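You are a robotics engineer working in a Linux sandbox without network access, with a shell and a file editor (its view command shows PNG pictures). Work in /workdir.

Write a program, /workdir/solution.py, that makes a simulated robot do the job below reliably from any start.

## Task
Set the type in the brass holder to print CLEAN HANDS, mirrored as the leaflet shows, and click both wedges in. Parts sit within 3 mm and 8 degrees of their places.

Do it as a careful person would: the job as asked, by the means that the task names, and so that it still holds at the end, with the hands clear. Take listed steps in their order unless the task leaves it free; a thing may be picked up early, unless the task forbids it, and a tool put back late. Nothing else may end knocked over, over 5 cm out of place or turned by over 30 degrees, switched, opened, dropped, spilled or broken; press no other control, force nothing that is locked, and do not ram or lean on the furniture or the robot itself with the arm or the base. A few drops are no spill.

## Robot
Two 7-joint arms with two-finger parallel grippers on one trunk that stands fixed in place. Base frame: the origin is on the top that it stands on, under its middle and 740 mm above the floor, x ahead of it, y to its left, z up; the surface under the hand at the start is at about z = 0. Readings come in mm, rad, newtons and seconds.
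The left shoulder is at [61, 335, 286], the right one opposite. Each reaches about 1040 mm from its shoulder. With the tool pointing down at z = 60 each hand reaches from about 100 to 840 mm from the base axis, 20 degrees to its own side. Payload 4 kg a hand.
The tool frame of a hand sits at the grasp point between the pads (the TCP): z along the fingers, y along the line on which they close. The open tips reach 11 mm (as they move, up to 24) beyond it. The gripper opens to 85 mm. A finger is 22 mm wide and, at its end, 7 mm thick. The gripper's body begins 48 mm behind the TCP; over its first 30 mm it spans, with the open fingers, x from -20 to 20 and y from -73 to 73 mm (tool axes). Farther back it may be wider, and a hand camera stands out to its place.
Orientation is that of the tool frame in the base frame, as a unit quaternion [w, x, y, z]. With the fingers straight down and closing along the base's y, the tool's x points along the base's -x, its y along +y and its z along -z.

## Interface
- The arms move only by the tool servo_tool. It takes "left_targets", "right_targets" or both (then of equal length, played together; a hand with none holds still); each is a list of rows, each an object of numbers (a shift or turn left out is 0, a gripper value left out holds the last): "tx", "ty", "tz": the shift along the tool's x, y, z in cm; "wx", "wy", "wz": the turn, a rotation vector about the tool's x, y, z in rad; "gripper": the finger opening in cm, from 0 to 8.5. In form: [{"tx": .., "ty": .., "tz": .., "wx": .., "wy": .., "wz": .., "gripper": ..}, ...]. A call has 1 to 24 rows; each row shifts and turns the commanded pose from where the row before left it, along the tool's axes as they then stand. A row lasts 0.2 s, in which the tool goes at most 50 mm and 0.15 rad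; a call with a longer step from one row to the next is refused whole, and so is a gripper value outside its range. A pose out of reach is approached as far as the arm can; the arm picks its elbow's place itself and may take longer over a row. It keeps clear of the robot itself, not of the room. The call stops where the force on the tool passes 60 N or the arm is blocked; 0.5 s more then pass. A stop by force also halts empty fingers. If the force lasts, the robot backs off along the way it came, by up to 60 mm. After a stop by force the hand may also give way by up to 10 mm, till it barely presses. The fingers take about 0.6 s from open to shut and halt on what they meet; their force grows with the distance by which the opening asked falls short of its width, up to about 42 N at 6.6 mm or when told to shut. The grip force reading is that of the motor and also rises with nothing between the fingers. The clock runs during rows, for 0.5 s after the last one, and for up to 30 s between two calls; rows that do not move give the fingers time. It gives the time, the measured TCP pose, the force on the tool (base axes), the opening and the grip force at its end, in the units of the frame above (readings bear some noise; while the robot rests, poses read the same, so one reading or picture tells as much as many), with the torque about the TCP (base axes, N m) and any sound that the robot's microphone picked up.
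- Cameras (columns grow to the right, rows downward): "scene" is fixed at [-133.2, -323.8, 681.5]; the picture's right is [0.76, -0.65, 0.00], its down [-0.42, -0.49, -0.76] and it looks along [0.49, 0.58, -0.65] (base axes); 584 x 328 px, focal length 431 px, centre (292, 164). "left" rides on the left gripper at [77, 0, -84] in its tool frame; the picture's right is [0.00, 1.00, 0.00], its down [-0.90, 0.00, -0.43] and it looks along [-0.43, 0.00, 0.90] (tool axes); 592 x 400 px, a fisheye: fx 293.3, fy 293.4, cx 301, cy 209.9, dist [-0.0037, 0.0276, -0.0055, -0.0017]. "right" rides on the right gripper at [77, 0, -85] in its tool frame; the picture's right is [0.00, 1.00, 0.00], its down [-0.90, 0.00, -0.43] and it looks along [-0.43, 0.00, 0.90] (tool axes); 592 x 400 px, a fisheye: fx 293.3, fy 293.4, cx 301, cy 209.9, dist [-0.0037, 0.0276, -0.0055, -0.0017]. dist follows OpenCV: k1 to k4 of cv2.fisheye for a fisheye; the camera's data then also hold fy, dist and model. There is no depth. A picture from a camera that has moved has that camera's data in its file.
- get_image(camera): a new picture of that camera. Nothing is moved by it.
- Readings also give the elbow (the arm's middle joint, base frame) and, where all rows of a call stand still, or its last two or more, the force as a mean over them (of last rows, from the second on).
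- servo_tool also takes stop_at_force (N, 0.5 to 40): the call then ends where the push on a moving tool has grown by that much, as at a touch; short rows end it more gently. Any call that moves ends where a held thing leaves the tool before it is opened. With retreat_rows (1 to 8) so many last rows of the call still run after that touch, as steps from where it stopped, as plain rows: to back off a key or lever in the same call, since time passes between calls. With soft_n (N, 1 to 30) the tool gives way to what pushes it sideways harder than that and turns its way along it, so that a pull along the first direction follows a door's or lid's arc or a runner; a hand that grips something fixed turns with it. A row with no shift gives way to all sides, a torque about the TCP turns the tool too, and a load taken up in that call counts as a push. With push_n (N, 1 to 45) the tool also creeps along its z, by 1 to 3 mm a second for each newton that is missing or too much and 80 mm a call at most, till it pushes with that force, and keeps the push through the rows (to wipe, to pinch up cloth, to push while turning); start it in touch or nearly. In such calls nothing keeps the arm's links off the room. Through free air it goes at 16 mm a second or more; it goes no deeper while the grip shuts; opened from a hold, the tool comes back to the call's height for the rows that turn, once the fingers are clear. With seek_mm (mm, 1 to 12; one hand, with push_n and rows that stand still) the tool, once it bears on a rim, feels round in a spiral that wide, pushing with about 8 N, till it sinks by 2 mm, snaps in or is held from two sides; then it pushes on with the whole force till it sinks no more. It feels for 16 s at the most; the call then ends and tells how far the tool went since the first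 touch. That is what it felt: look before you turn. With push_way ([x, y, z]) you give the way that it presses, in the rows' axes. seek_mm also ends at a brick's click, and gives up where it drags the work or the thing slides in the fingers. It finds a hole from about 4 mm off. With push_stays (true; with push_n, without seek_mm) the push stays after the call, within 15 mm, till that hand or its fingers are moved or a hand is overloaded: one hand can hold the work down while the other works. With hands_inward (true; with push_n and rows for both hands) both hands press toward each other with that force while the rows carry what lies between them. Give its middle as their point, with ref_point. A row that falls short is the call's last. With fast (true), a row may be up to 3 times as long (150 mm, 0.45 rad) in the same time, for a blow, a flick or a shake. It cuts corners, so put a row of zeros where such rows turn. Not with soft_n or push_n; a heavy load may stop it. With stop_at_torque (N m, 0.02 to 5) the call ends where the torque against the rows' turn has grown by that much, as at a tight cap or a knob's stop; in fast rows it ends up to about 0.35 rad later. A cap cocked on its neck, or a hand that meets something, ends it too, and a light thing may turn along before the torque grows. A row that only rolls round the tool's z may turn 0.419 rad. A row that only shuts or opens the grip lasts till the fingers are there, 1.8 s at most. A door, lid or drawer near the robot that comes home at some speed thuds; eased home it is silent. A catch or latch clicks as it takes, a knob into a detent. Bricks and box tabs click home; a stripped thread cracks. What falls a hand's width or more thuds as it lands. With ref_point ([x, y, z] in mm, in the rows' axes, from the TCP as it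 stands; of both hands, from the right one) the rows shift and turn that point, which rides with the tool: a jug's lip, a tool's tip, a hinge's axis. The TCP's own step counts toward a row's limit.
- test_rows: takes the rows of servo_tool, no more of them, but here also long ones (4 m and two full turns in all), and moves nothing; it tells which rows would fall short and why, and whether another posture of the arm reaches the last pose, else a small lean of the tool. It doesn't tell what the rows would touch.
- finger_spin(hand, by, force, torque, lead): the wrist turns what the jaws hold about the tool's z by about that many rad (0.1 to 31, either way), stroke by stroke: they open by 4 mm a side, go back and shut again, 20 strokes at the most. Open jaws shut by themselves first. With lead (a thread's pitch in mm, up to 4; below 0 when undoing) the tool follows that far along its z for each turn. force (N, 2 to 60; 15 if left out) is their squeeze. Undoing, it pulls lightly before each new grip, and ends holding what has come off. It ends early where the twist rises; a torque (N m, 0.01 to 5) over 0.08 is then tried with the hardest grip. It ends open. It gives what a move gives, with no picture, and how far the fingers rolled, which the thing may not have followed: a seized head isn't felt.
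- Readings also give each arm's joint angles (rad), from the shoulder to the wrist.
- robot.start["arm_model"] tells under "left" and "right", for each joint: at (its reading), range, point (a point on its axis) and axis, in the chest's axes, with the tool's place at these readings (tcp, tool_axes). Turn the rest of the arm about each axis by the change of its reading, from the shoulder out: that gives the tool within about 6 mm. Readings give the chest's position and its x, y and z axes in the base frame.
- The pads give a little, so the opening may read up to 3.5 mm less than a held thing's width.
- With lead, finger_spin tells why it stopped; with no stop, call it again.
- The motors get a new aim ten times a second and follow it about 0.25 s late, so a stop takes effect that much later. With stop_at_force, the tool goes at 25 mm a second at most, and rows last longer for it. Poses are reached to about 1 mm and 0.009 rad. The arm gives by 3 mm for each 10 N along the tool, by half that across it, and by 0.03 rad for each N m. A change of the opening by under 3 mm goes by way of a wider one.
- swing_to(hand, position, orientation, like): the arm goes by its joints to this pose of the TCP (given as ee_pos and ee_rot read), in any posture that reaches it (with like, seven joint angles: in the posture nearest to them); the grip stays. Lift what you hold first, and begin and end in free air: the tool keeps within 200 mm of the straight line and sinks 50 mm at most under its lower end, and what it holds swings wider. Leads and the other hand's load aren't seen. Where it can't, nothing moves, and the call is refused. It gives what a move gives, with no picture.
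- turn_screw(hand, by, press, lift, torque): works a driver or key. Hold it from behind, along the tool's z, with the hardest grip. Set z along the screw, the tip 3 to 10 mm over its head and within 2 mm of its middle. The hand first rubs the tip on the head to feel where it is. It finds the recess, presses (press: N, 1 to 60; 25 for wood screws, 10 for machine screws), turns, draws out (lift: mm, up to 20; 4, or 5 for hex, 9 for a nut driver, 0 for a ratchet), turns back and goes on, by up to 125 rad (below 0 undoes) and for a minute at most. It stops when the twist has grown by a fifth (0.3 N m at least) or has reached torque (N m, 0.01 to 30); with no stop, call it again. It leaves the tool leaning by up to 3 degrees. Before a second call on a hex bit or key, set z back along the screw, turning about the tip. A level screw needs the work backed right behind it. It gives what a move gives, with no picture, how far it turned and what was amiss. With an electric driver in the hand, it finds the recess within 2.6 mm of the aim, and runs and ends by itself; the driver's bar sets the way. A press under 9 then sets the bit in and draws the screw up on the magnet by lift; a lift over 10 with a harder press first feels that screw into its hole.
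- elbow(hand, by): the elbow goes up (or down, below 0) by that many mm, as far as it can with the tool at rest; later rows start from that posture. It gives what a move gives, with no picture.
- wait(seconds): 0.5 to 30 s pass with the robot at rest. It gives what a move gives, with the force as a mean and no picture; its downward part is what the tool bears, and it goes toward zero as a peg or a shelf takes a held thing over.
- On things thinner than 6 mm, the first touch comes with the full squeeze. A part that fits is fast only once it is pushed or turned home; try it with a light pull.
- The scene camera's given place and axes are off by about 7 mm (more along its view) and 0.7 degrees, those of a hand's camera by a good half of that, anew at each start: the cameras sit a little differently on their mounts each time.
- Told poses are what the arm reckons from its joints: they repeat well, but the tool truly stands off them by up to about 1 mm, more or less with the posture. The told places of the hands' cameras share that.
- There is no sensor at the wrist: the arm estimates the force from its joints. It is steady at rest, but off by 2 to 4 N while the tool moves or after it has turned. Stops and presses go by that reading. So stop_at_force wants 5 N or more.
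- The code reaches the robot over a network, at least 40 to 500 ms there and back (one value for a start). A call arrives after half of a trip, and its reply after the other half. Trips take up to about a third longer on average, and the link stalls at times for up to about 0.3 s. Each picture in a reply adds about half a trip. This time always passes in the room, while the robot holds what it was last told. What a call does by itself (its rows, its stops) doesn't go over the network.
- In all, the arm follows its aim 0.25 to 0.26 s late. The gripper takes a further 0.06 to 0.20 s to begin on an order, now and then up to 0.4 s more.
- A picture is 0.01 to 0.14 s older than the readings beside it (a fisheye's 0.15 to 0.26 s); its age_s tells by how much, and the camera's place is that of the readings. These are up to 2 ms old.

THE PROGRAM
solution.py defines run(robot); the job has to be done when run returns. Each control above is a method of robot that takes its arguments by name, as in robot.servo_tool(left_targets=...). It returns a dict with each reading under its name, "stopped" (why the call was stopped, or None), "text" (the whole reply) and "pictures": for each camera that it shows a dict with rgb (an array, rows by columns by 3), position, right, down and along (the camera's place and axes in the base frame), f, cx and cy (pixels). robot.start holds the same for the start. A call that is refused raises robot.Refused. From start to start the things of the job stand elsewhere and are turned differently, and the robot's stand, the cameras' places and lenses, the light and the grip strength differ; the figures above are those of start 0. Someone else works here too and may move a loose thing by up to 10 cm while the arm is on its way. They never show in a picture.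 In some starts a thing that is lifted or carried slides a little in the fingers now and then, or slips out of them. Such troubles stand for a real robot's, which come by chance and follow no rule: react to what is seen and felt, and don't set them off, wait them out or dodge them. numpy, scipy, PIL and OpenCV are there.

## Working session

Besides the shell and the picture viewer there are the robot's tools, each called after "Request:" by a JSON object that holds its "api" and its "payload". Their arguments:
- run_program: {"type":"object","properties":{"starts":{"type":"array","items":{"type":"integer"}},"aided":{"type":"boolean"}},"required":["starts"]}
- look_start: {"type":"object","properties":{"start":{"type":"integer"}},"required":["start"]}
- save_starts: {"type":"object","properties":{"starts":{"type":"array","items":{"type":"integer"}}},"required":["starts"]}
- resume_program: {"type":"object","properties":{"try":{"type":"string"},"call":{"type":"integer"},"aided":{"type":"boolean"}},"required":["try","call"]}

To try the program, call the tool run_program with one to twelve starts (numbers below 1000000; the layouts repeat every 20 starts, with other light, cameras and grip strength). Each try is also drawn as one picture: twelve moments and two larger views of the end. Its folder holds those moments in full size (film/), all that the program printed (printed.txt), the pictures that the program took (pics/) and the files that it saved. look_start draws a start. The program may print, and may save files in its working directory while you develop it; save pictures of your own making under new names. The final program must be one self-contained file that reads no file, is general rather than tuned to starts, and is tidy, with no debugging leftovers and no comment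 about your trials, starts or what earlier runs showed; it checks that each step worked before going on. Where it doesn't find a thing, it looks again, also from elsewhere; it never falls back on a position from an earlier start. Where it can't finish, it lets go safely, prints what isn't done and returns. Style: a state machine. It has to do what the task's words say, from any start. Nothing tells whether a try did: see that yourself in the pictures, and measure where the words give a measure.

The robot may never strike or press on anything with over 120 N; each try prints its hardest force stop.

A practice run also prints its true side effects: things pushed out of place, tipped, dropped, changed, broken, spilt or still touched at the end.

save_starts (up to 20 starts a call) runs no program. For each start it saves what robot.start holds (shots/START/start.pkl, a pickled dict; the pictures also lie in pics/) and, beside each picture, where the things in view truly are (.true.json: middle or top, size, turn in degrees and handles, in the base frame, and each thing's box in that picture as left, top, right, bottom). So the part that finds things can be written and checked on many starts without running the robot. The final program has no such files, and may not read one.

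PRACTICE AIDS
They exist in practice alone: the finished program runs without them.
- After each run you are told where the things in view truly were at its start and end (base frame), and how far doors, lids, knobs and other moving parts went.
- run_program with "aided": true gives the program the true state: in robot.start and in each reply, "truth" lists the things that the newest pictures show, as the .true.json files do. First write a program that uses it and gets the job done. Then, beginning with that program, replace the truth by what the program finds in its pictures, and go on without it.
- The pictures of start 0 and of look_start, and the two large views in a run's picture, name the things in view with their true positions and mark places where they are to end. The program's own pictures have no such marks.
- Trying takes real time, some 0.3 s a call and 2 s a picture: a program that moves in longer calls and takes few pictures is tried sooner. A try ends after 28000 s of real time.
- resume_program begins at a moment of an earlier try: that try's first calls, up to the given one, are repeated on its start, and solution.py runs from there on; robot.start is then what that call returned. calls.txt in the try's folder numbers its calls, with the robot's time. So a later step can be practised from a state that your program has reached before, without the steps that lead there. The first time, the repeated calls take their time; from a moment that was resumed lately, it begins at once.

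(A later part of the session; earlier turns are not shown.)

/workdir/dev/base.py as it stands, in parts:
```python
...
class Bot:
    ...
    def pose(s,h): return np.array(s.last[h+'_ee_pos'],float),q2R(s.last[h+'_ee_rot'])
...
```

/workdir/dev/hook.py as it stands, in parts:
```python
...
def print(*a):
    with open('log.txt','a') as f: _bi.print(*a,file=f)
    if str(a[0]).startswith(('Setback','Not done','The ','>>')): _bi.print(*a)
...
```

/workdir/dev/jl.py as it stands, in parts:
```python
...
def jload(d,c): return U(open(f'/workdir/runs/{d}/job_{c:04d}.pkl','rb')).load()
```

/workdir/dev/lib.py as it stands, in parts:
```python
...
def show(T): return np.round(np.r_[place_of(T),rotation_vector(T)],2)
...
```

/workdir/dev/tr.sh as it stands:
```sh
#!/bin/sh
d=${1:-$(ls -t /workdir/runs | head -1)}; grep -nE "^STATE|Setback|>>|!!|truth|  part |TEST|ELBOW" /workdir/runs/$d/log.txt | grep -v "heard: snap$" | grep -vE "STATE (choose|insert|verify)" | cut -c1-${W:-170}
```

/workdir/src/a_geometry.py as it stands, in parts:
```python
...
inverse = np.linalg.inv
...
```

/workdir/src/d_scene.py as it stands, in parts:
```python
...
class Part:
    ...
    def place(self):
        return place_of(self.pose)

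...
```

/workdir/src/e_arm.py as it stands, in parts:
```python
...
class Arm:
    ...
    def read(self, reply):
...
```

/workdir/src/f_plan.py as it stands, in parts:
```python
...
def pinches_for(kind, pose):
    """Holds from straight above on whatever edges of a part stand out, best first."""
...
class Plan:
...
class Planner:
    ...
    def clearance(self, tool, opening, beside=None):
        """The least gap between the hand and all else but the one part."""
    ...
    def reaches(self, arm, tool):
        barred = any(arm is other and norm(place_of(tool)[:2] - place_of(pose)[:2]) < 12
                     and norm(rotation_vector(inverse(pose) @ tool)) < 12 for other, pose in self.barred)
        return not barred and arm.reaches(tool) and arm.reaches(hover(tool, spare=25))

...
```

```bash
cd /workdir; cat dev/hook.py dev/lib.py dev/jl.py dev/r1.py build.sh
```

```text
import pickle as _pk, time as _tm
np.set_printoptions(suppress=True,linewidth=200)
import builtins as _bi
def print(*a):
    with open('log.txt','a') as f: _bi.print(*a,file=f)
    if str(a[0]).startswith(('Setback','Not done','The ','>>')): _bi.print(*a)
_n=[0]; _truth=[None]; _job=[None]
def _show(T): return np.round(np.r_[place_of(T),rotation_vector(T)],1)
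def _name(t):
    n=t['name'].split()
    return 'heart' if n[0]=='heart' else 'wedge' if n[1]=='wedge' else 'holder' if 'holder' in n else 'mat' if 'mat' in n else n[1].upper()
def _look(self):
    rep=self.robot.get_image(camera=self.side); pic=rep['pictures'][self.side]; _truth[0]=rep.get('truth'); j=_job[0]
    _pk.dump(dict(pic=pic,tool=self.tool,opening=self.opening,corr=self.correction,cam=self.side,truth=rep.get('truth'),tag=j._state,holder=j.scene.holder,mat=(j.scene.mat,j.scene.mat_half),
      loose=[(p.kind,p.pose,p.name) for p in j.scene.loose],seated=[(p.kind,p.pose,p.name) for p in j.scene.seated],
      plan=j.plan and (j.plan.part.kind,j.plan.part.name,j.plan.grip,j.plan.part.pose),holding=self.load is not None,load=self.load),open(f'v_{_n[0]:03d}.pkl','wb'))
    print('    pic',_n[0],self.side,j._state); _n[0]+=1
    return View(pic,self.tool,self.opening,self.load,self.correction)
Arm.look=_look
_read=Arm.read
def _rd(self,reply):
    r=_read(self,reply); self._t=reply['time']; self.force=np.array(reply[self.side+'_wrist_force']); self.joints=np.degrees(reply[self.side+'_joint angles']); self._el=np.round(reply[self.side+'_elbow']).astype(int)
    extra=[l for l in reply['text'].split('\n') if l.strip() and not l.startswith(('left_','right_','time','chest','truth','left joints','right joints'))]
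    if extra and reply['time']>0: print('    !!',self.side,reply['time'],' | '.join(extra)[:330])
    return r
Arm.read=_rd
_follow=Arm.follow
def _fl(self,poses,**k):
    r=_follow(self,poses,**k); g=poses[-1]
    print('    mv',self.side[0],round(self._t,1),place_of(g).round(1),'e',(place_of(self.tool)-place_of(g)).round(1),rotation_vector(self.tool@inverse(g)).round(1),'F',self.force.round(),'w',self.opening,*(('j',self.joints.round().astype(int),np.round(self.posture(self.tool)),'el',self._el) if len(poses)>2 else ()))
    return r
Arm.follow=_fl
_can=Arm.can_follow
def _cf(self,poses):
    r=_can(self,poses)
    if not r:
        kept = poses
        print('    TEST',self.side,_show(self.aim),_show(poses[-1]),self.joints.round(),self.robot.test_rows(**{self.side + "_targets": rows_between(self.aim, kept, 4000.0)})['text'][:600])
    return r
Arm.can_follow=_cf
_mh=measure_held
def measure_held(view,part):
    grip=view.load; r=_mh(view,part); d=r[0]@inverse(grip)
    print('    held d',(place_of(r[0])-place_of(grip)).round(2),rotation_vector(d).round(1),'match',round(r[1],2),'holder',_show(_job[0].scene.holder)); _near(place_of(view.tool@r[0]))
    return r
def _near(p):
    if _truth[0]:
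        t=min(_truth[0],key=lambda t:norm(p-t['centre'])); print('      truth',_name(t),t['centre'],t['yaw'],t['tilt'],'est-true',(p-t['centre']).round(1))
def _wrap(nm):
    f=getattr(Job,nm)
    def g(self,*a):
        _job[0]=self; self._state=nm; p=self.part; t=_tm.process_time()
        _save(self,nm); print('STATE',nm,'call',_calls[0],'t',round(self.arm._t),len(self.scene.seated),p and (p.name,p.place.round().tolist()))
        r=f(self,*a); t=_tm.process_time()-t
        if t>3: print('    cpu',round(t,1))
        if nm in('survey','search','recover','relocate') and self.scene.mat is not None:
            print('    mat',_show(self.scene.mat),self.scene.mat_half.round(),'holder',_show(self.scene.holder),[_show(a.correction) for a in self.arms])
            print('    loose',[(p.name,p.place.round().astype(int).tolist(),round(p.match,2)) for p in self.scene.loose],'hints',[(round(m,2),p.round().tolist()) for m,p in self.scene.hints])
        if nm in('approach','examine') and self.part: print('    part',self.part.name,_show(self.part.pose),round(self.part.match,2)); _near(self.part.place)
        return r
    g.__name__=nm; setattr(Job,nm,g)
for _s in ('begin survey choose approach examine grasp set_down bring insert lock verify finish search recover inspect put_aside relocate').split():
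    if hasattr(Job,_s): _wrap(_s)

_sh=Job.shows
def _shw(self,view,seat):
    r=_sh(self,view,seat); part=Part(seat.kind,self.scene.holder@seat.pose); seen=bool(best_views([view], part.place + (0, 0, 10)))
    if seen and (not r or self._state=='verify'): print('    shows',r,seat.name,self.scene.remeasure(part,view),part.name,round(part.match,2),_show(inverse(self.scene.holder@seat.pose)@part.pose))
    return r
Job.shows=_shw
_re=Arm.raise_elbow
def _rel(self):
    a=self.elbow; t=self.tool; _re(self); print('    ELBOW',self.side,a.round(),self.elbow.round(),(place_of(self.tool)-place_of(t)).round(1))
Arm.raise_elbow=_rel
import os as _os
_calls=[0]
class _Robot:
    def __init__(s,r): s._r=r; s.start=r.start; s.Refused=r.Refused
    def __getattr__(s,k):
        f=getattr(s._r,k)
        def g(*a,**kw):
            _calls[0]+=1; return f(*a,**kw)
        return g
class _P(_pk.Pickler):
    def persistent_id(s,o):
        if isinstance(o,_Robot): return 'robot'
        if isinstance(o,type) and globals().get(o.__name__) is o and o.__name__ in('Job','Arm','Scene','Planner','Plan','Part','Seat'): return o.__name__
        if isinstance(o,itertools.cycle): return 'cycle'
        if isinstance(o,View) or callable(o) and hasattr(o,'__self__') and isinstance(o.__self__,Job): return 'none'
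def _save(job,nm):
    with open(f'job_{_calls[0]:04d}.pkl','wb') as f: _P(f).dump((job,nm))
_mk=eval(open('/workdir/dev/monkey.txt').read()) if _os.path.exists('/workdir/dev/monkey.txt') else None
if _mk:
    _rng=np.random.default_rng(); _sv=Arm.servo; _left=dict(_mk); _done=set()
    def _servo(self,rows,**k):
        j=_job[0]
        if self.load is not None and not self.lost_load and j._state=='bring' and _left['n']>0 and len(j.scene.seated) not in _done and len(j.scene.seated) in _mk.get('at',range(14)):
            T=self.aim; near=[]
            for i,r in enumerate(rows):
                T=T@shift(*[10*r.get(a,0) for a in('tx','ty','tz')])@turn(*[np.degrees(r.get(a,0)) for a in('wx','wy','wz')])
                if j.scene.off_holder(place_of(T))[0]<_mk['near']: near.append(i)
            if near and _rng.random()<_mk['p']:
                i=int(_rng.choice(near)); rows=[dict(r) for r in rows]+[{'tz':0.}]*max(0,i+6-len(rows)); rows[i]['gripper']=2.4; rows[i+3]['gripper']=0; _left['n']-=1; _done.add(len(j.scene.seated))
                print('>> monkey drop',j.seat.name,len(j.scene.seated),'call',_calls[0])
        return _sv(self,rows,**k)
    Arm.servo=_servo
    _gr=Job.grasp
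    def _grasp(self):
        if _left.get('h',0)>0 and _rng.random()<.1:
            _left['h']-=1; a=_rng.uniform(0,6.28); d=_rng.uniform(8,100); self.scene.holder=shift(d*np.cos(a),d*np.sin(a))@self.scene.holder@turn(z=_rng.uniform(-15,15)); print('>> monkey holder',_show(self.scene.holder))
        return _gr(self)
    Job.grasp=_grasp
def run(robot):
    r=_Robot(robot); txt=open('/workdir/dev/resume.txt').read().split() if _os.path.exists('/workdir/dev/resume.txt') else []
    if txt and robot.start['time']>0:
        class U(_pk.Unpickler):
            def persistent_load(s,k): return r if k=='robot' else None if k=='none' else itertools.cycle(SWEEPS[1:]+SWEEPS[:1]) if k=='cycle' else globals()[k]
        job,nm=U(open(f'/workdir/runs/{txt[0]}/job_{int(txt[1]):04d}.pkl','rb')).load(); _calls[0]=int(txt[1]); _job[0]=job
        if len(txt)>2: exec(open("/workdir/dev/"+txt[2]).read(),dict(globals(),job=job,robot=r)); 
        if len(txt)>3: nm=txt[3]
        if nm!='stop': job.first=getattr(job,nm); job.run()
    else: Job(r).run()
import sys,pickle,time,glob
for f in sorted(glob.glob('/workdir/src/[a-g]*.py')): exec(compile(open(f).read(),f,'exec'))
def q2T(p,q):
    T=np.eye(4); T[:3,:3]=Rotation.from_quat([q[1],q[2],q[3],q[0]]).as_matrix(); T[:3,3]=p; return T
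def load(d,i): return pickle.load(open(f'/workdir/runs/{d}/shot_{i:03d}.pkl','rb'))
def view(d,i,corr=np.eye(4)):
    s=load(d,i); h=s['cam']; v=View(s['pic'],q2T(s[h+'_ee_pos'],s[h+'_ee_rot']),s[h+'_width'],None,corr); v.rgb=s['pic']['rgb']; v.truth=s.get('truth'); v.s=s; return v
def draw(v,items,centre=None,r=45,S=300,text=''):
    if centre is None: im=v.rgb.copy(); k=S/592; o=np.zeros(2); im=cv2.resize(im,None,fx=k,fy=k,interpolation=cv2.INTER_CUBIC)
    else:
        o=np.round(v.project(np.array(centre,float)))-r; k=S/(2*r)
        im=cv2.warpAffine(v.rgb,np.float32([[1,0,-o[0]],[0,1,-o[1]]]),(2*r,2*r))
        im=np.clip(im.astype(float)*230/max(1,np.percentile(im,99)),0,255).astype(np.uint8); im=cv2.resize(im,(S,S),interpolation=cv2.INTER_CUBIC)
    im=im[:,:,::-1].copy()
    for kind,T in items:
        o_=OUTLINES[kind]; eye=carry(inverse(T),place_of(v.eye)[None])[0]
        for P,F in zip(o_.points,o_.faces):
            if (F@(eye-P[3])).max()>0:
                for u in (v.project(carry(T,P))-o+.5)*k-.5: cv2.circle(im,tuple(np.round(u*16).astype(int)),16,(0,255,255),-1,cv2.LINE_AA,4)
    cv2.putText(im,text,(3,14),0,.45,(255,255,255),1); return im
def sheet(ims,cols,name='/tmp/a.png'):
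    ims=list(ims)
    while len(ims)%cols: ims.append(ims[0]*0)
    cv2.imwrite(name,np.vstack([np.hstack(ims[i:i+cols]) for i in range(0,len(ims),cols)]))
def show(T): return np.round(np.r_[place_of(T),rotation_vector(T)],2)
np.set_printoptions(suppress=True,linewidth=200)
def name(t):
    n=t['name'].split()
    return 'heart' if n[0]=='heart' else 'wedge' if n[1]=='wedge' else 'holder' if 'holder' in n else n[1].upper()
def compare(parts,truth):
    seen=set()
    for p in parts:
        t=min(truth,key=lambda t:norm(p.place[:2]-t['centre'][:2])); d=p.place-t['centre']; seen.add(id(t))
        dy=wrap(heading(p.pose[:3,0])-t['yaw']); dy=(dy+90)%180-90 if p.name in SAME_UPSIDE_DOWN else dy
        bad=norm(d)>4 or (p.standing and (p.name!=name(t) or abs(dy)>6)) or p.standing!=(t['tilt']<10)
        print('  ','BAD' if bad else '   ',p.name,name(t),p.place.round(),d.round(1),round(dy,1) if p.standing else 'lying',t['tilt'],round(p.match,2))
    for t in truth:
        if id(t) not in seen: print('   MISSED',t)
def legibility(views,poses): return np.mean([v.glyph_match(poses) for v in views],0)
def vload(d,i,corr=None):
    s=pickle.load(open(f'/workdir/runs/{d}/v_{i:03d}.pkl','rb')); v=View(s['pic'],s['tool'],s['opening'],s.get('load'),s['corr'] if corr is None else corr); v.rgb=s['pic']['rgb']; v.s=s; v.truth=s['truth']; return v
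def vscene(v):
    S=Scene(); s=v.s; S.mat,S.mat_half=s['mat']; S.holder=s['holder']; S.loose=[Part(*a) for a in s['loose']]; S.seated=[Part(*a) for a in s['seated']]; return S
exec(open('/workdir/dev/lib.py').read())
class U(pickle.Unpickler):
    def persistent_load(s,k): return None if k in('robot','none') else itertools.cycle(SWEEPS) if k=='cycle' else globals()[k]
def jload(d,c): return U(open(f'/workdir/runs/{d}/job_{c:04d}.pkl','rb')).load()
job.setbacks=52; job.inspection_due=False; job.planner.barred.clear(); job.doubt=None
for a in job.arms: a.refusals=0; a.bend=40
_cs=Job.count_seated
def cs(self):
    _cs(self)
    if len(self.scene.seated)>=STOP: self.tries=1000
import builtins; builtins.STOP=len(job.scene.seated)+2
Job.count_seated=cs
#!/bin/sh
cd /workdir; cat src/[a-g]_*.py > solution.py; [ "$1" = final ] || cat dev/hook.py >> solution.py; python3 -c "import solution" && wc -l solution.py
```

```bash
cd /workdir; W=150 dev/tr.sh 026_start1 | awk -F: '{print}' | grep -n "monkey" ; W=150 dev/tr.sh 026_start1 | tail -70
```

```text
34:188:>> monkey drop L 4 call 205
41:224:>> monkey holder [366.5 103.6  21.6  -0.   -0.  -92.8]
71:371:>> monkey drop C 5 call 409
107:536:>> monkey drop S 7 call 581
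147:719:>> monkey drop D 8 call 776
170:817:>> monkey drop N 9 call 877
210:1003:>> monkey drop H 11 call 1075
953:      truth A [423.0, -63.0, 18.0] -48.0 0 est-true [0.2 0.1 0. ]
954:STATE grasp call 1030 t 1310 10 ('A', [423.0, -63.0, 18.0])
961:STATE set_down call 1040 t 1327 10 ('A', [423.0, -63.0, 18.0])
967:STATE approach call 1046 t 1336 10 ('A', [418.0, -25.0, 18.0])
971:    part A [418.6 -24.3  18.    0.    0.  -40.3] 0.95
972:      truth A [419.0, -25.0, 18.0] -40.0 0 est-true [-0.4  0.7  0. ]
973:STATE grasp call 1051 t 1340 10 ('A', [419.0, -24.0, 18.0])
977:STATE bring call 1055 t 1348 10 ('A', [419.0, -24.0, 18.0])
981:      truth A [285.0, 33.0, 59.0] -91.0 1 est-true [ 0.2  0.5 -0.4]
993:STATE approach call 1067 t 1361 11 ('H', [431.0, -205.0, 18.0])
996:    part H [ 431.6 -204.5   18.     0.     0.   128.4] 0.92
997:      truth H [431.0, -205.0, 18.0] 130.0 0 est-true [0.6 0.5 0. ]
998:STATE grasp call 1070 t 1364 11 ('H', [432.0, -204.0, 18.0])
1002:STATE bring call 1074 t 1371 11 ('H', [432.0, -204.0, 18.0])
1003:>> monkey drop H 11 call 1075
1005:Setback: the part slipped out
1006:STATE recover call 1076 t 1376 11 ('H', [432.0, -204.0, 18.0])
1021:STATE inspect call 1093 t 1393 11 ('H', [432.0, -204.0, 18.0])
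1028:STATE examine call 1101 t 1404 11 (None, [286.0, 16.0, 25.0])
1037:Setback: there is no room to grip a part
1038:STATE recover call 1114 t 1419 11 (None, [286.0, 16.0, 28.0])
1043:STATE examine call 1116 t 1429 11 (None, [286.0, 16.0, 28.0])
1053:Setback: there is no room to grip a part
1054:STATE recover call 1131 t 1446 11 (None, [287.0, 15.0, 27.0])
1059:STATE examine call 1133 t 1456 11 (None, [287.0, 15.0, 27.0])
1069:Setback: there is no room to grip a part
1070:STATE recover call 1148 t 1472 11 (None, [286.0, 16.0, 27.0])
1075:STATE examine call 1150 t 1482 11 (None, [286.0, 16.0, 27.0])
1085:Setback: there is no room to grip a part
1086:STATE recover call 1165 t 1498 11 (None, [287.0, 15.0, 27.0])
1091:STATE examine call 1167 t 1509 11 (None, [287.0, 15.0, 27.0])
1101:Setback: there is no room to grip a part
1102:STATE recover call 1182 t 1526 11 (None, [286.0, 15.0, 28.0])
1107:STATE search call 1184 t 1536 11 (None, [286.0, 15.0, 28.0])
1116:STATE search call 1192 t 1543 11 (None, [286.0, 15.0, 28.0])
1119:    !! left 1549.6 left hand out of reach, approached as far as the arm can: row 1
1120:    ELBOW left [386. 476. 509.] [242. 303. 665.] [-0.2 -0.1  0.3]
1127:STATE search call 1201 t 1554 11 (None, [286.0, 15.0, 28.0])
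1153:STATE search call 1236 t 1588 11 (None, [286.0, 15.0, 28.0])
1155:    !! left 1592.8 left hand out of reach, approached as far as the arm can: row 1
1156:    ELBOW left [ 98. 497. 671.] [ 96. 359. 704.] [0.  0.  0.3]
1167:    TEST left [ 429.    69.7  134.5 -126.9 -127.3    0.2] [270.   70.  135.  127.3 127.3  -0. ] [ 175.  -45.  118.  102.   45.   62. -163.] left 
1168:    !! left 1606.3 left hand out of reach, approached as far as the arm can: row 1
1169:    ELBOW left [354. 339. 587.] [353. 339. 588.] [0.  0.5 0.1]
1170:    TEST left [ 429.    70.2  134.6 -127.  -127.4    0.2] [270.   70.  135.  127.3 127.3  -0. ] [ 175.  -45.  118.  102.   45.   62. -163.] left 
1171:Setback: a pose is out of reach
1172:STATE recover call 1259 t 1606 11 (None, [286.0, 15.0, 28.0])
1177:STATE search call 1261 t 1609 11 (None, [286.0, 15.0, 28.0])
1178:    !! left 1610.5 left hand out of reach, approached as far as the arm can: row 1
1179:    ELBOW left [353. 339. 588.] [353. 339. 588.] [0. 0. 0.]
1182:    !! left 1616.1 left hand out of reach, approached as far as the arm can: row 1
1183:    ELBOW left [134. 568. 625.] [130. 427. 690.] [0.1 0.1 0. ]
1210:STATE examine call 1301 t 1646 11 (None, [286.0, 15.0, 28.0])
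1219:Setback: there is no room to grip a part
1220:STATE recover call 1314 t 1664 11 (None, [287.0, 16.0, 27.0])
1225:STATE examine call 1316 t 1678 11 (None, [287.0, 16.0, 27.0])
1234:Setback: there is no room to grip a part
1235:STATE recover call 1329 t 1692 11 (None, [286.0, 16.0, 27.0])
1240:STATE examine call 1331 t 1714 11 (None, [286.0, 16.0, 27.0])
1249:Setback: there is no room to grip a part
1250:STATE recover call 1344 t 1728 11 (None, [287.0, 16.0, 27.0])
1255:STATE examine call 1346 t 1738 11 (None, [287.0, 16.0, 27.0])
1264:Setback: there is no room to grip a part
1265:STATE recover call 1359 t 1751 11 (None, [287.0, 16.0, 28.0])
1270:STATE examine call 1361 t 1762 11 (None, [287.0, 16.0, 28.0])
1279:Setback: there is no room to grip a part
1280:STATE recover call 1374 t 1776 11 (None, [287.0, 16.0, 27.0])
1285:STATE search call 1376 t 1785 11 (None, [287.0, 16.0, 27.0])
1316:STATE search call 1418 t 1824 11 (None, [287.0, 16.0, 27.0])
1319:STATE finish call 1418 t 1824 11 (None, [287.0, 16.0, 27.0])
```

```bash
cd /workdir; sed -n 1028,1040p runs/026_start1/log.txt | cut -c1-200; cat > /tmp/t.py <<'E'
exec(open('/workdir/dev/jl.py').read())
job,st=jload('026_start1',1114)
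p=job.part; sc=job.scene
print(show(inverse(sc.holder)@p.pose)); print((inverse(sc.holder)@p.pose).round(2))
print(len(sc.seated),[(q.name,q.place.round()) for q in sc.loose])
P=job.planner
for grip,op in pinches_for(p.kind,p.pose)[:400]:
    tool=p.pose@inverse(grip)
    c=P.clearance(tool,op,p); pl=Plan(job.arm,p,grip,opening=op)
    c2=P.clearance(tool,pl.least_width,p)
    if c>1: print(show(inverse(sc.holder)@tool),round(op,1),round(c,1),round(c2,1),[a.reaches(tool) for a in job.arms])
E
python3 /tmp/t.py
```

```text
STATE examine call 1101 t 1404 11 (None, [286.0, 16.0, 25.0])
    mv l 1408.8 [286.2   5.6  75. ] e [-0.2 -0.1  0.1] [ 0.2 -0.3 -0.4] F [ 3. -1.  1.] w 31.6
    pic 158 left examine
    mv l 1412.2 [277.8  14.   75. ] e [0.9 0.3 0.1] [-0.2 -0.2 -0.3] F [ 4. -2. -0.] w 31.6 j [  31   36  -35  116   33   38 -102] [  32. -110.] el [271 212 630]
    mv l 1413.9 [276.2  15.6  75. ] e [ 0.2  0.3 -0.4] [0.5 0.1 0.2] F [ 3. -3.  1.] w 31.6
    pic 159 left examine
    mv l 1417.3 [283.9  23.4  75. ] e [ 0.  -0.5 -0.4] [-0.1 -0.   0.3] F [ 4. -0.  1.] w 31.6 j [ 16  45 -57 116  52  49 -35] [  32. -195.] el [344 255 587]
    mv l 1419.0 [286.2  25.6  75. ] e [-0.6  0.2  0. ] [-0.   0.3 -0.4] F [2. 0. 2.] w 31.6 j [ 13  48 -62 116  55  52 -16] [  33. -218.] el [363 267 571]
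    pic 160 left examine
Setback: there is no room to grip a part
STATE recover call 1114 t 1419 11 (None, [286.0, 16.0, 28.0])
    mv l 1429.1 [285.6  25.8  75. ] e [0. 0. 0.] [0. 0. 0.] F [ 0. -0.  0.] w 31.6
    mat [358.5  35.5   6.    0.    0.   90. ] [397. 169.] holder [304.3  33.7  22.1  -0.   -0.  -90.5] [array([ 4.5,  1.3,  6.6,  0.1, -0.3,  0.5]), array([2.2, 3.9, 1.4, 0.2, 0.3, 0.4])]
[  18.28  -17.78    5.55    0.08  -71.04 -164.06]
[[ -1.     0.02  -0.01  18.28]
 [ -0.02  -0.68   0.73 -17.78]
 [  0.01   0.73   0.68   5.55]
 [  0.     0.     0.     1.  ]]
11 [('Y', array([398., -95.,  18.])), ('heart', array([474.,  35.,  18.])), ('wedge', array([477., 133.,  16.])), ('T', array([342., 164.,  18.])), (None, array([286.,  16.,  28.]))]
[  18.28  -17.78   32.9  -179.99   -1.79    0.  ] 37.8 1.3 -1.7 [np.True_, np.True_]
[ 18.28 -17.78  32.9   -1.79 179.99   0.  ] 37.8 1.3 -1.7 [np.True_, np.True_]
[  18.28  -17.78   33.9  -179.99   -1.79    0.  ] 37.8 2.2 -1.7 [np.True_, np.True_]
[ 18.28 -17.78  33.9   -1.79 179.99   0.  ] 37.8 2.2 -1.7 [np.True_, np.True_]
[  23.28  -17.68   32.9  -179.99   -1.79    0.  ] 37.8 1.3 3.3 [np.True_, np.True_]
[  13.28  -17.88   32.9  -179.99   -1.79    0.  ] 37.8 1.3 -5.1 [np.True_, np.True_]
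[ 13.28 -17.88  32.9   -1.79 179.99   0.  ] 37.8 1.3 -5.1 [np.True_, np.True_]
[ 23.28 -17.68  32.9   -1.79 179.99   0.  ] 37.8 1.3 3.3 [np.True_, np.True_]
[  18.28  -17.78   34.9  -179.99   -1.79    0.  ] 37.8 2.2 -1.7 [np.True_, np.True_]
[ 18.28 -17.78  34.9   -1.79 179.99   0.  ] 37.8 2.2 -1.7 [np.True_, np.True_]
[  23.28  -17.68   33.9  -179.99   -1.79    0.  ] 37.8 2.1 3.3 [np.True_, np.True_]
[  13.28  -17.88   33.9  -179.99   -1.79    0.  ] 37.8 2.3 -4.1 [np.True_, np.True_]
[ 13.28 -17.88  33.9   -1.79 179.99   0.  ] 37.8 2.3 -4.1 [np.True_, np.True_]
[ 23.28 -17.68  33.9   -1.79 179.99   0.  ] 37.8 2.1 3.3 [np.True_, np.True_]
[  18.28  -17.78   35.9  -179.99   -1.79    0.  ] 37.8 2.2 -1.7 [np.True_, np.True_]
[ 18.28 -17.78  35.9   -1.79 179.99   0.  ] 37.8 2.2 -1.7 [np.True_, np.True_]
[  23.28  -17.68   34.9  -179.99   -1.79    0.  ] 37.8 2.1 3.3 [np.True_, np.True_]
[  13.28  -17.88   34.9  -179.99   -1.79    0.  ] 37.8 2.3 -3.1 [np.True_, np.True_]
[ 13.28 -17.88  34.9   -1.79 179.99   0.  ] 37.8 2.3 -3.1 [np.True_, np.True_]
[ 23.28 -17.68  34.9   -1.79 179.99   0.  ] 37.8 2.1 3.3 [np.True_, np.True_]
[  18.28  -17.78   36.9  -179.99   -1.79    0.  ] 37.8 2.2 -1.1 [np.True_, np.True_]
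[ 18.28 -17.78  36.9   -1.79 179.99   0.  ] 37.8 2.2 -1.1 [np.True_, np.True_]
[  23.28  -17.68   35.9  -179.99   -1.79    0.  ] 37.8 2.1 3.3 [np.True_, np.True_]
[  13.28  -17.88   35.9  -179.99   -1.79    0.  ] 37.8 2.3 -2.1 [np.True_, np.True_]
[ 13.28 -17.88  35.9   -1.79 179.99   0.  ] 37.8 2.3 -2.1 [np.True_, np.True_]
[ 23.28 -17.68  35.9   -1.79 179.99   0.  ] 37.8 2.1 3.3 [np.True_, np.True_]
[  18.28  -17.78   37.9  -179.99   -1.79    0.  ] 37.8 2.5 -0.1 [np.True_, np.True_]
[ 18.28 -17.78  37.9   -1.79 179.99   0.  ] 37.8 2.5 -0.1 [np.True_, np.True_]
[  23.28  -17.68   36.9  -179.99   -1.79    0.  ] 37.8 2.1 3.3 [np.True_, np.True_]
[  13.28  -17.88   36.9  -179.99   -1.79    0.  ] 37.8 2.3 -1.1 [np.True_, np.True_]
[ 13.28 -17.88  36.9   -1.79 179.99   0.  ] 37.8 2.3 -1.1 [np.True_, np.True_]
[ 23.28 -17.68  36.9   -1.79 179.99   0.  ] 37.8 2.1 3.3 [np.True_, np.True_]
[  23.28  -17.68   37.9  -179.99   -1.79    0.  ] 37.8 2.4 3.3 [np.True_, np.True_]
[  13.28  -17.88   37.9  -179.99   -1.79    0.  ] 37.8 2.6 -0.1 [np.True_, np.True_]
[ 13.28 -17.88  37.9   -1.79 179.99   0.  ] 37.8 2.6 -0.1 [np.True_, np.True_]
[ 23.28 -17.68  37.9   -1.79 179.99   0.  ] 37.8 2.4 3.3 [np.True_, np.True_]
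[ 18.28 -17.78  37.69 165.6   70.53  -0.  ] 40.4 1.4 -0.3 [np.True_, np.True_]
[ 18.28 -17.78  37.69 -70.53 165.6    0.  ] 40.4 1.4 -0.3 [np.False_, np.True_]
[ 18.28 -17.78  37.68  67.23 166.98  -0.  ] 40.4 1.4 -0.3 [np.True_, np.True_]
[  18.28  -17.78   37.68 -166.98   67.23    0.  ] 40.4 1.4 -0.3 [np.True_, np.False_]
```

```bash
cd /workdir; W=210 dev/tr.sh 026_start3 | sed -n '/monkey drop L/,/monkey drop C/p' | head -90
```

```text
249:>> monkey drop L 4 call 277
251:Setback: the part slipped out
252:STATE recover call 278 t 391 4 ('L', [423.0, 102.0, 18.0])
265:STATE inspect call 293 t 407 4 ('L', [423.0, 102.0, 18.0])
273:STATE examine call 301 t 418 4 (None, [323.0, -8.0, 20.0])
291:    part None [322.5  -8.3  20.  -68.2  70.   68.2] 0.69
292:      truth L [325.0, 12.0, 24.0] 0.0 90 est-true [ -2.5 -20.3  -4. ]
294:STATE examine call 328 t 454 4 (None, [324.0, 12.0, 24.0])
305:    part None [324.4  12.8  24.1  90.2  33.  -32.1] 0.71
306:      truth L [325.0, 12.0, 24.0] 0.0 90 est-true [-0.6  0.8  0.1]
307:STATE grasp call 343 t 472 4 (None, [324.0, 13.0, 24.0])
314:Setback: the fingers did not get the part
315:STATE recover call 355 t 494 4 (None, [324.0, 13.0, 24.0])
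317:Setback: the arm fell short
318:STATE recover call 357 t 498 4 (None, [324.0, 13.0, 24.0])
332:STATE inspect call 372 t 514 4 (None, [324.0, 13.0, 24.0])
339:STATE examine call 380 t 525 4 (None, [323.0, -6.0, 20.0])
349:    part None [324.3  12.7  24.2  87.6  33.3 -34.4] 0.76
350:      truth L [325.0, 12.0, 24.0] -1.0 90 est-true [-0.7  0.7  0.2]
351:STATE grasp call 393 t 542 4 (None, [324.0, 13.0, 24.0])
356:Setback: the fingers did not get the part
357:STATE recover call 401 t 557 4 (None, [324.0, 13.0, 24.0])
359:Setback: the arm fell short
360:STATE recover call 403 t 560 4 (None, [324.0, 13.0, 24.0])
375:STATE inspect call 420 t 582 4 (None, [324.0, 13.0, 24.0])
382:STATE examine call 428 t 593 4 (None, [323.0, -7.0, 20.0])
395:    part None [324.2  11.8  23.8  87.3  34.1 -33.2] 0.74
396:      truth L [325.0, 11.0, 24.0] 0.0 90 est-true [-0.8  0.8 -0.2]
397:STATE grasp call 447 t 425 4 (None, [324.0, 12.0, 24.0])
402:Setback: the fingers did not get the part
403:STATE recover call 455 t 635 4 (None, [324.0, 12.0, 24.0])
405:Setback: the arm fell short
406:STATE recover call 457 t 638 4 (None, [324.0, 12.0, 24.0])
421:STATE inspect call 474 t 660 4 (None, [324.0, 12.0, 24.0])
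428:STATE examine call 482 t 671 4 (None, [323.0, -8.0, 20.0])
438:    part None [323.6  10.3  23.9  85.4  36.  -34.8] 0.72
439:      truth L [325.0, 11.0, 24.0] 0.0 90 est-true [-1.4 -0.7 -0.1]
440:STATE grasp call 495 t 688 4 (None, [324.0, 10.0, 24.0])
446:Setback: the fingers did not get the part
447:STATE recover call 505 t 708 4 (None, [324.0, 10.0, 24.0])
449:Setback: the arm fell short
450:STATE recover call 507 t 711 4 (None, [324.0, 10.0, 24.0])
464:STATE inspect call 522 t 728 4 (None, [324.0, 10.0, 24.0])
471:STATE examine call 530 t 739 4 (None, [323.0, -8.0, 20.0])
489:    part None [323.   -8.   20.  -69.3  69.3  69.3] 0.72
490:      truth L [325.0, 12.0, 24.0] 0.0 90 est-true [ -2. -20.  -4.]
492:STATE examine call 557 t 775 4 (None, [325.0, 13.0, 24.0])
502:Setback: there is no room to grip a part
503:STATE recover call 572 t 794 4 (None, [324.0, 13.0, 24.0])
508:STATE search call 574 t 802 4 (None, [324.0, 13.0, 24.0])
541:STATE search call 618 t 848 4 (None, [324.0, 13.0, 24.0])
572:STATE examine call 658 t 896 4 (None, [324.0, 13.0, 24.0])
583:    part None [323.7  11.4  24.3  88.2  36.9 -35.9] 0.61
584:      truth L [325.0, 12.0, 24.0] 0.0 90 est-true [-1.3 -0.6  0.3]
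585:STATE grasp call 673 t 919 4 (None, [324.0, 11.0, 24.0])
589:Setback: the fingers did not get the part
590:STATE recover call 679 t 933 4 (None, [324.0, 11.0, 24.0])
592:Setback: the arm fell short
593:STATE recover call 681 t 936 4 (None, [324.0, 11.0, 24.0])
608:STATE inspect call 698 t 957 4 (None, [324.0, 11.0, 24.0])
615:STATE examine call 706 t 969 4 (None, [323.0, -8.0, 20.0])
626:    part None [322.9  11.1  23.7  84.5  37.7 -38.6] 0.7
627:      truth L [325.0, 12.0, 24.0] 0.0 90 est-true [-2.1 -0.9 -0.3]
628:STATE grasp call 721 t 986 4 (None, [323.0, 11.0, 24.0])
636:STATE set_down call 733 t 1010 4 (None, [323.0, 11.0, 24.0])
650:STATE inspect call 752 t 1032 4 (None, [323.0, 11.0, 24.0])
657:STATE examine call 760 t 1041 4 (None, [400.0, 56.0, 14.0])
668:    part None [400.7  57.6  14.   71.1  68.1 -71.1] 0.79
669:      truth L [402.0, 57.0, 14.0] 87.0 90 est-true [-1.3  0.6  0. ]
670:STATE grasp call 777 t 1063 4 (None, [401.0, 58.0, 14.0])
677:STATE set_down call 787 t 1080 4 (None, [401.0, 58.0, 14.0])
684:STATE examine call 795 t 1093 4 (None, [418.0, 75.0, 18.0])
695:    part L [ 416.3   77.6   18.    -0.    -0.  -120.4] 0.88
696:      truth L [417.0, 77.0, 18.0] -121.0 0 est-true [-0.7  0.6  0. ]
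698:STATE approach call 812 t 1114 4 ('L', [416.0, 78.0, 18.0])
701:    part L [ 416.4   77.1   18.    -0.    -0.  -120.8] 0.9
702:      truth L [417.0, 77.0, 18.0] -121.0 0 est-true [-0.6  0.1  0. ]
703:STATE grasp call 815 t 1118 4 ('L', [416.0, 77.0, 18.0])
707:STATE bring call 819 t 1125 4 ('L', [416.0, 77.0, 18.0])
711:      truth L [323.0, 16.0, 59.0] -91.0 2 est-true [-0.3 -0.2 -1.6]
723:STATE approach call 831 t 1140 5 ('C', [208.0, -3.0, 18.0])
728:    part C [207.9  -2.5  18.    0.    0.  -77.1] 0.94
729:      truth C [209.0, -4.0, 18.0] -76.0 0 est-true [-1.1  1.5  0. ]
730:STATE grasp call 838 t 1149 5 ('C', [208.0, -3.0, 18.0])
734:STATE bring call 842 t 1157 5 ('C', [208.0, -3.0, 18.0])
735:>> monkey drop C 5 call 843
```

```bash
cd /workdir; grep -nE "monkey|heard" runs/026_start3/log.txt | cut -c1-200; 
```

```text
61:>> monkey holder [ 254.5   62.1   22.    -0.    -0.  -100.3]
249:>> monkey drop L 4 call 277
735:>> monkey drop C 5 call 843
916:>> monkey drop wedge 6 call 1046
1126:>> monkey drop S 7 call 1232
1278:>> monkey drop D 8 call 1374
```

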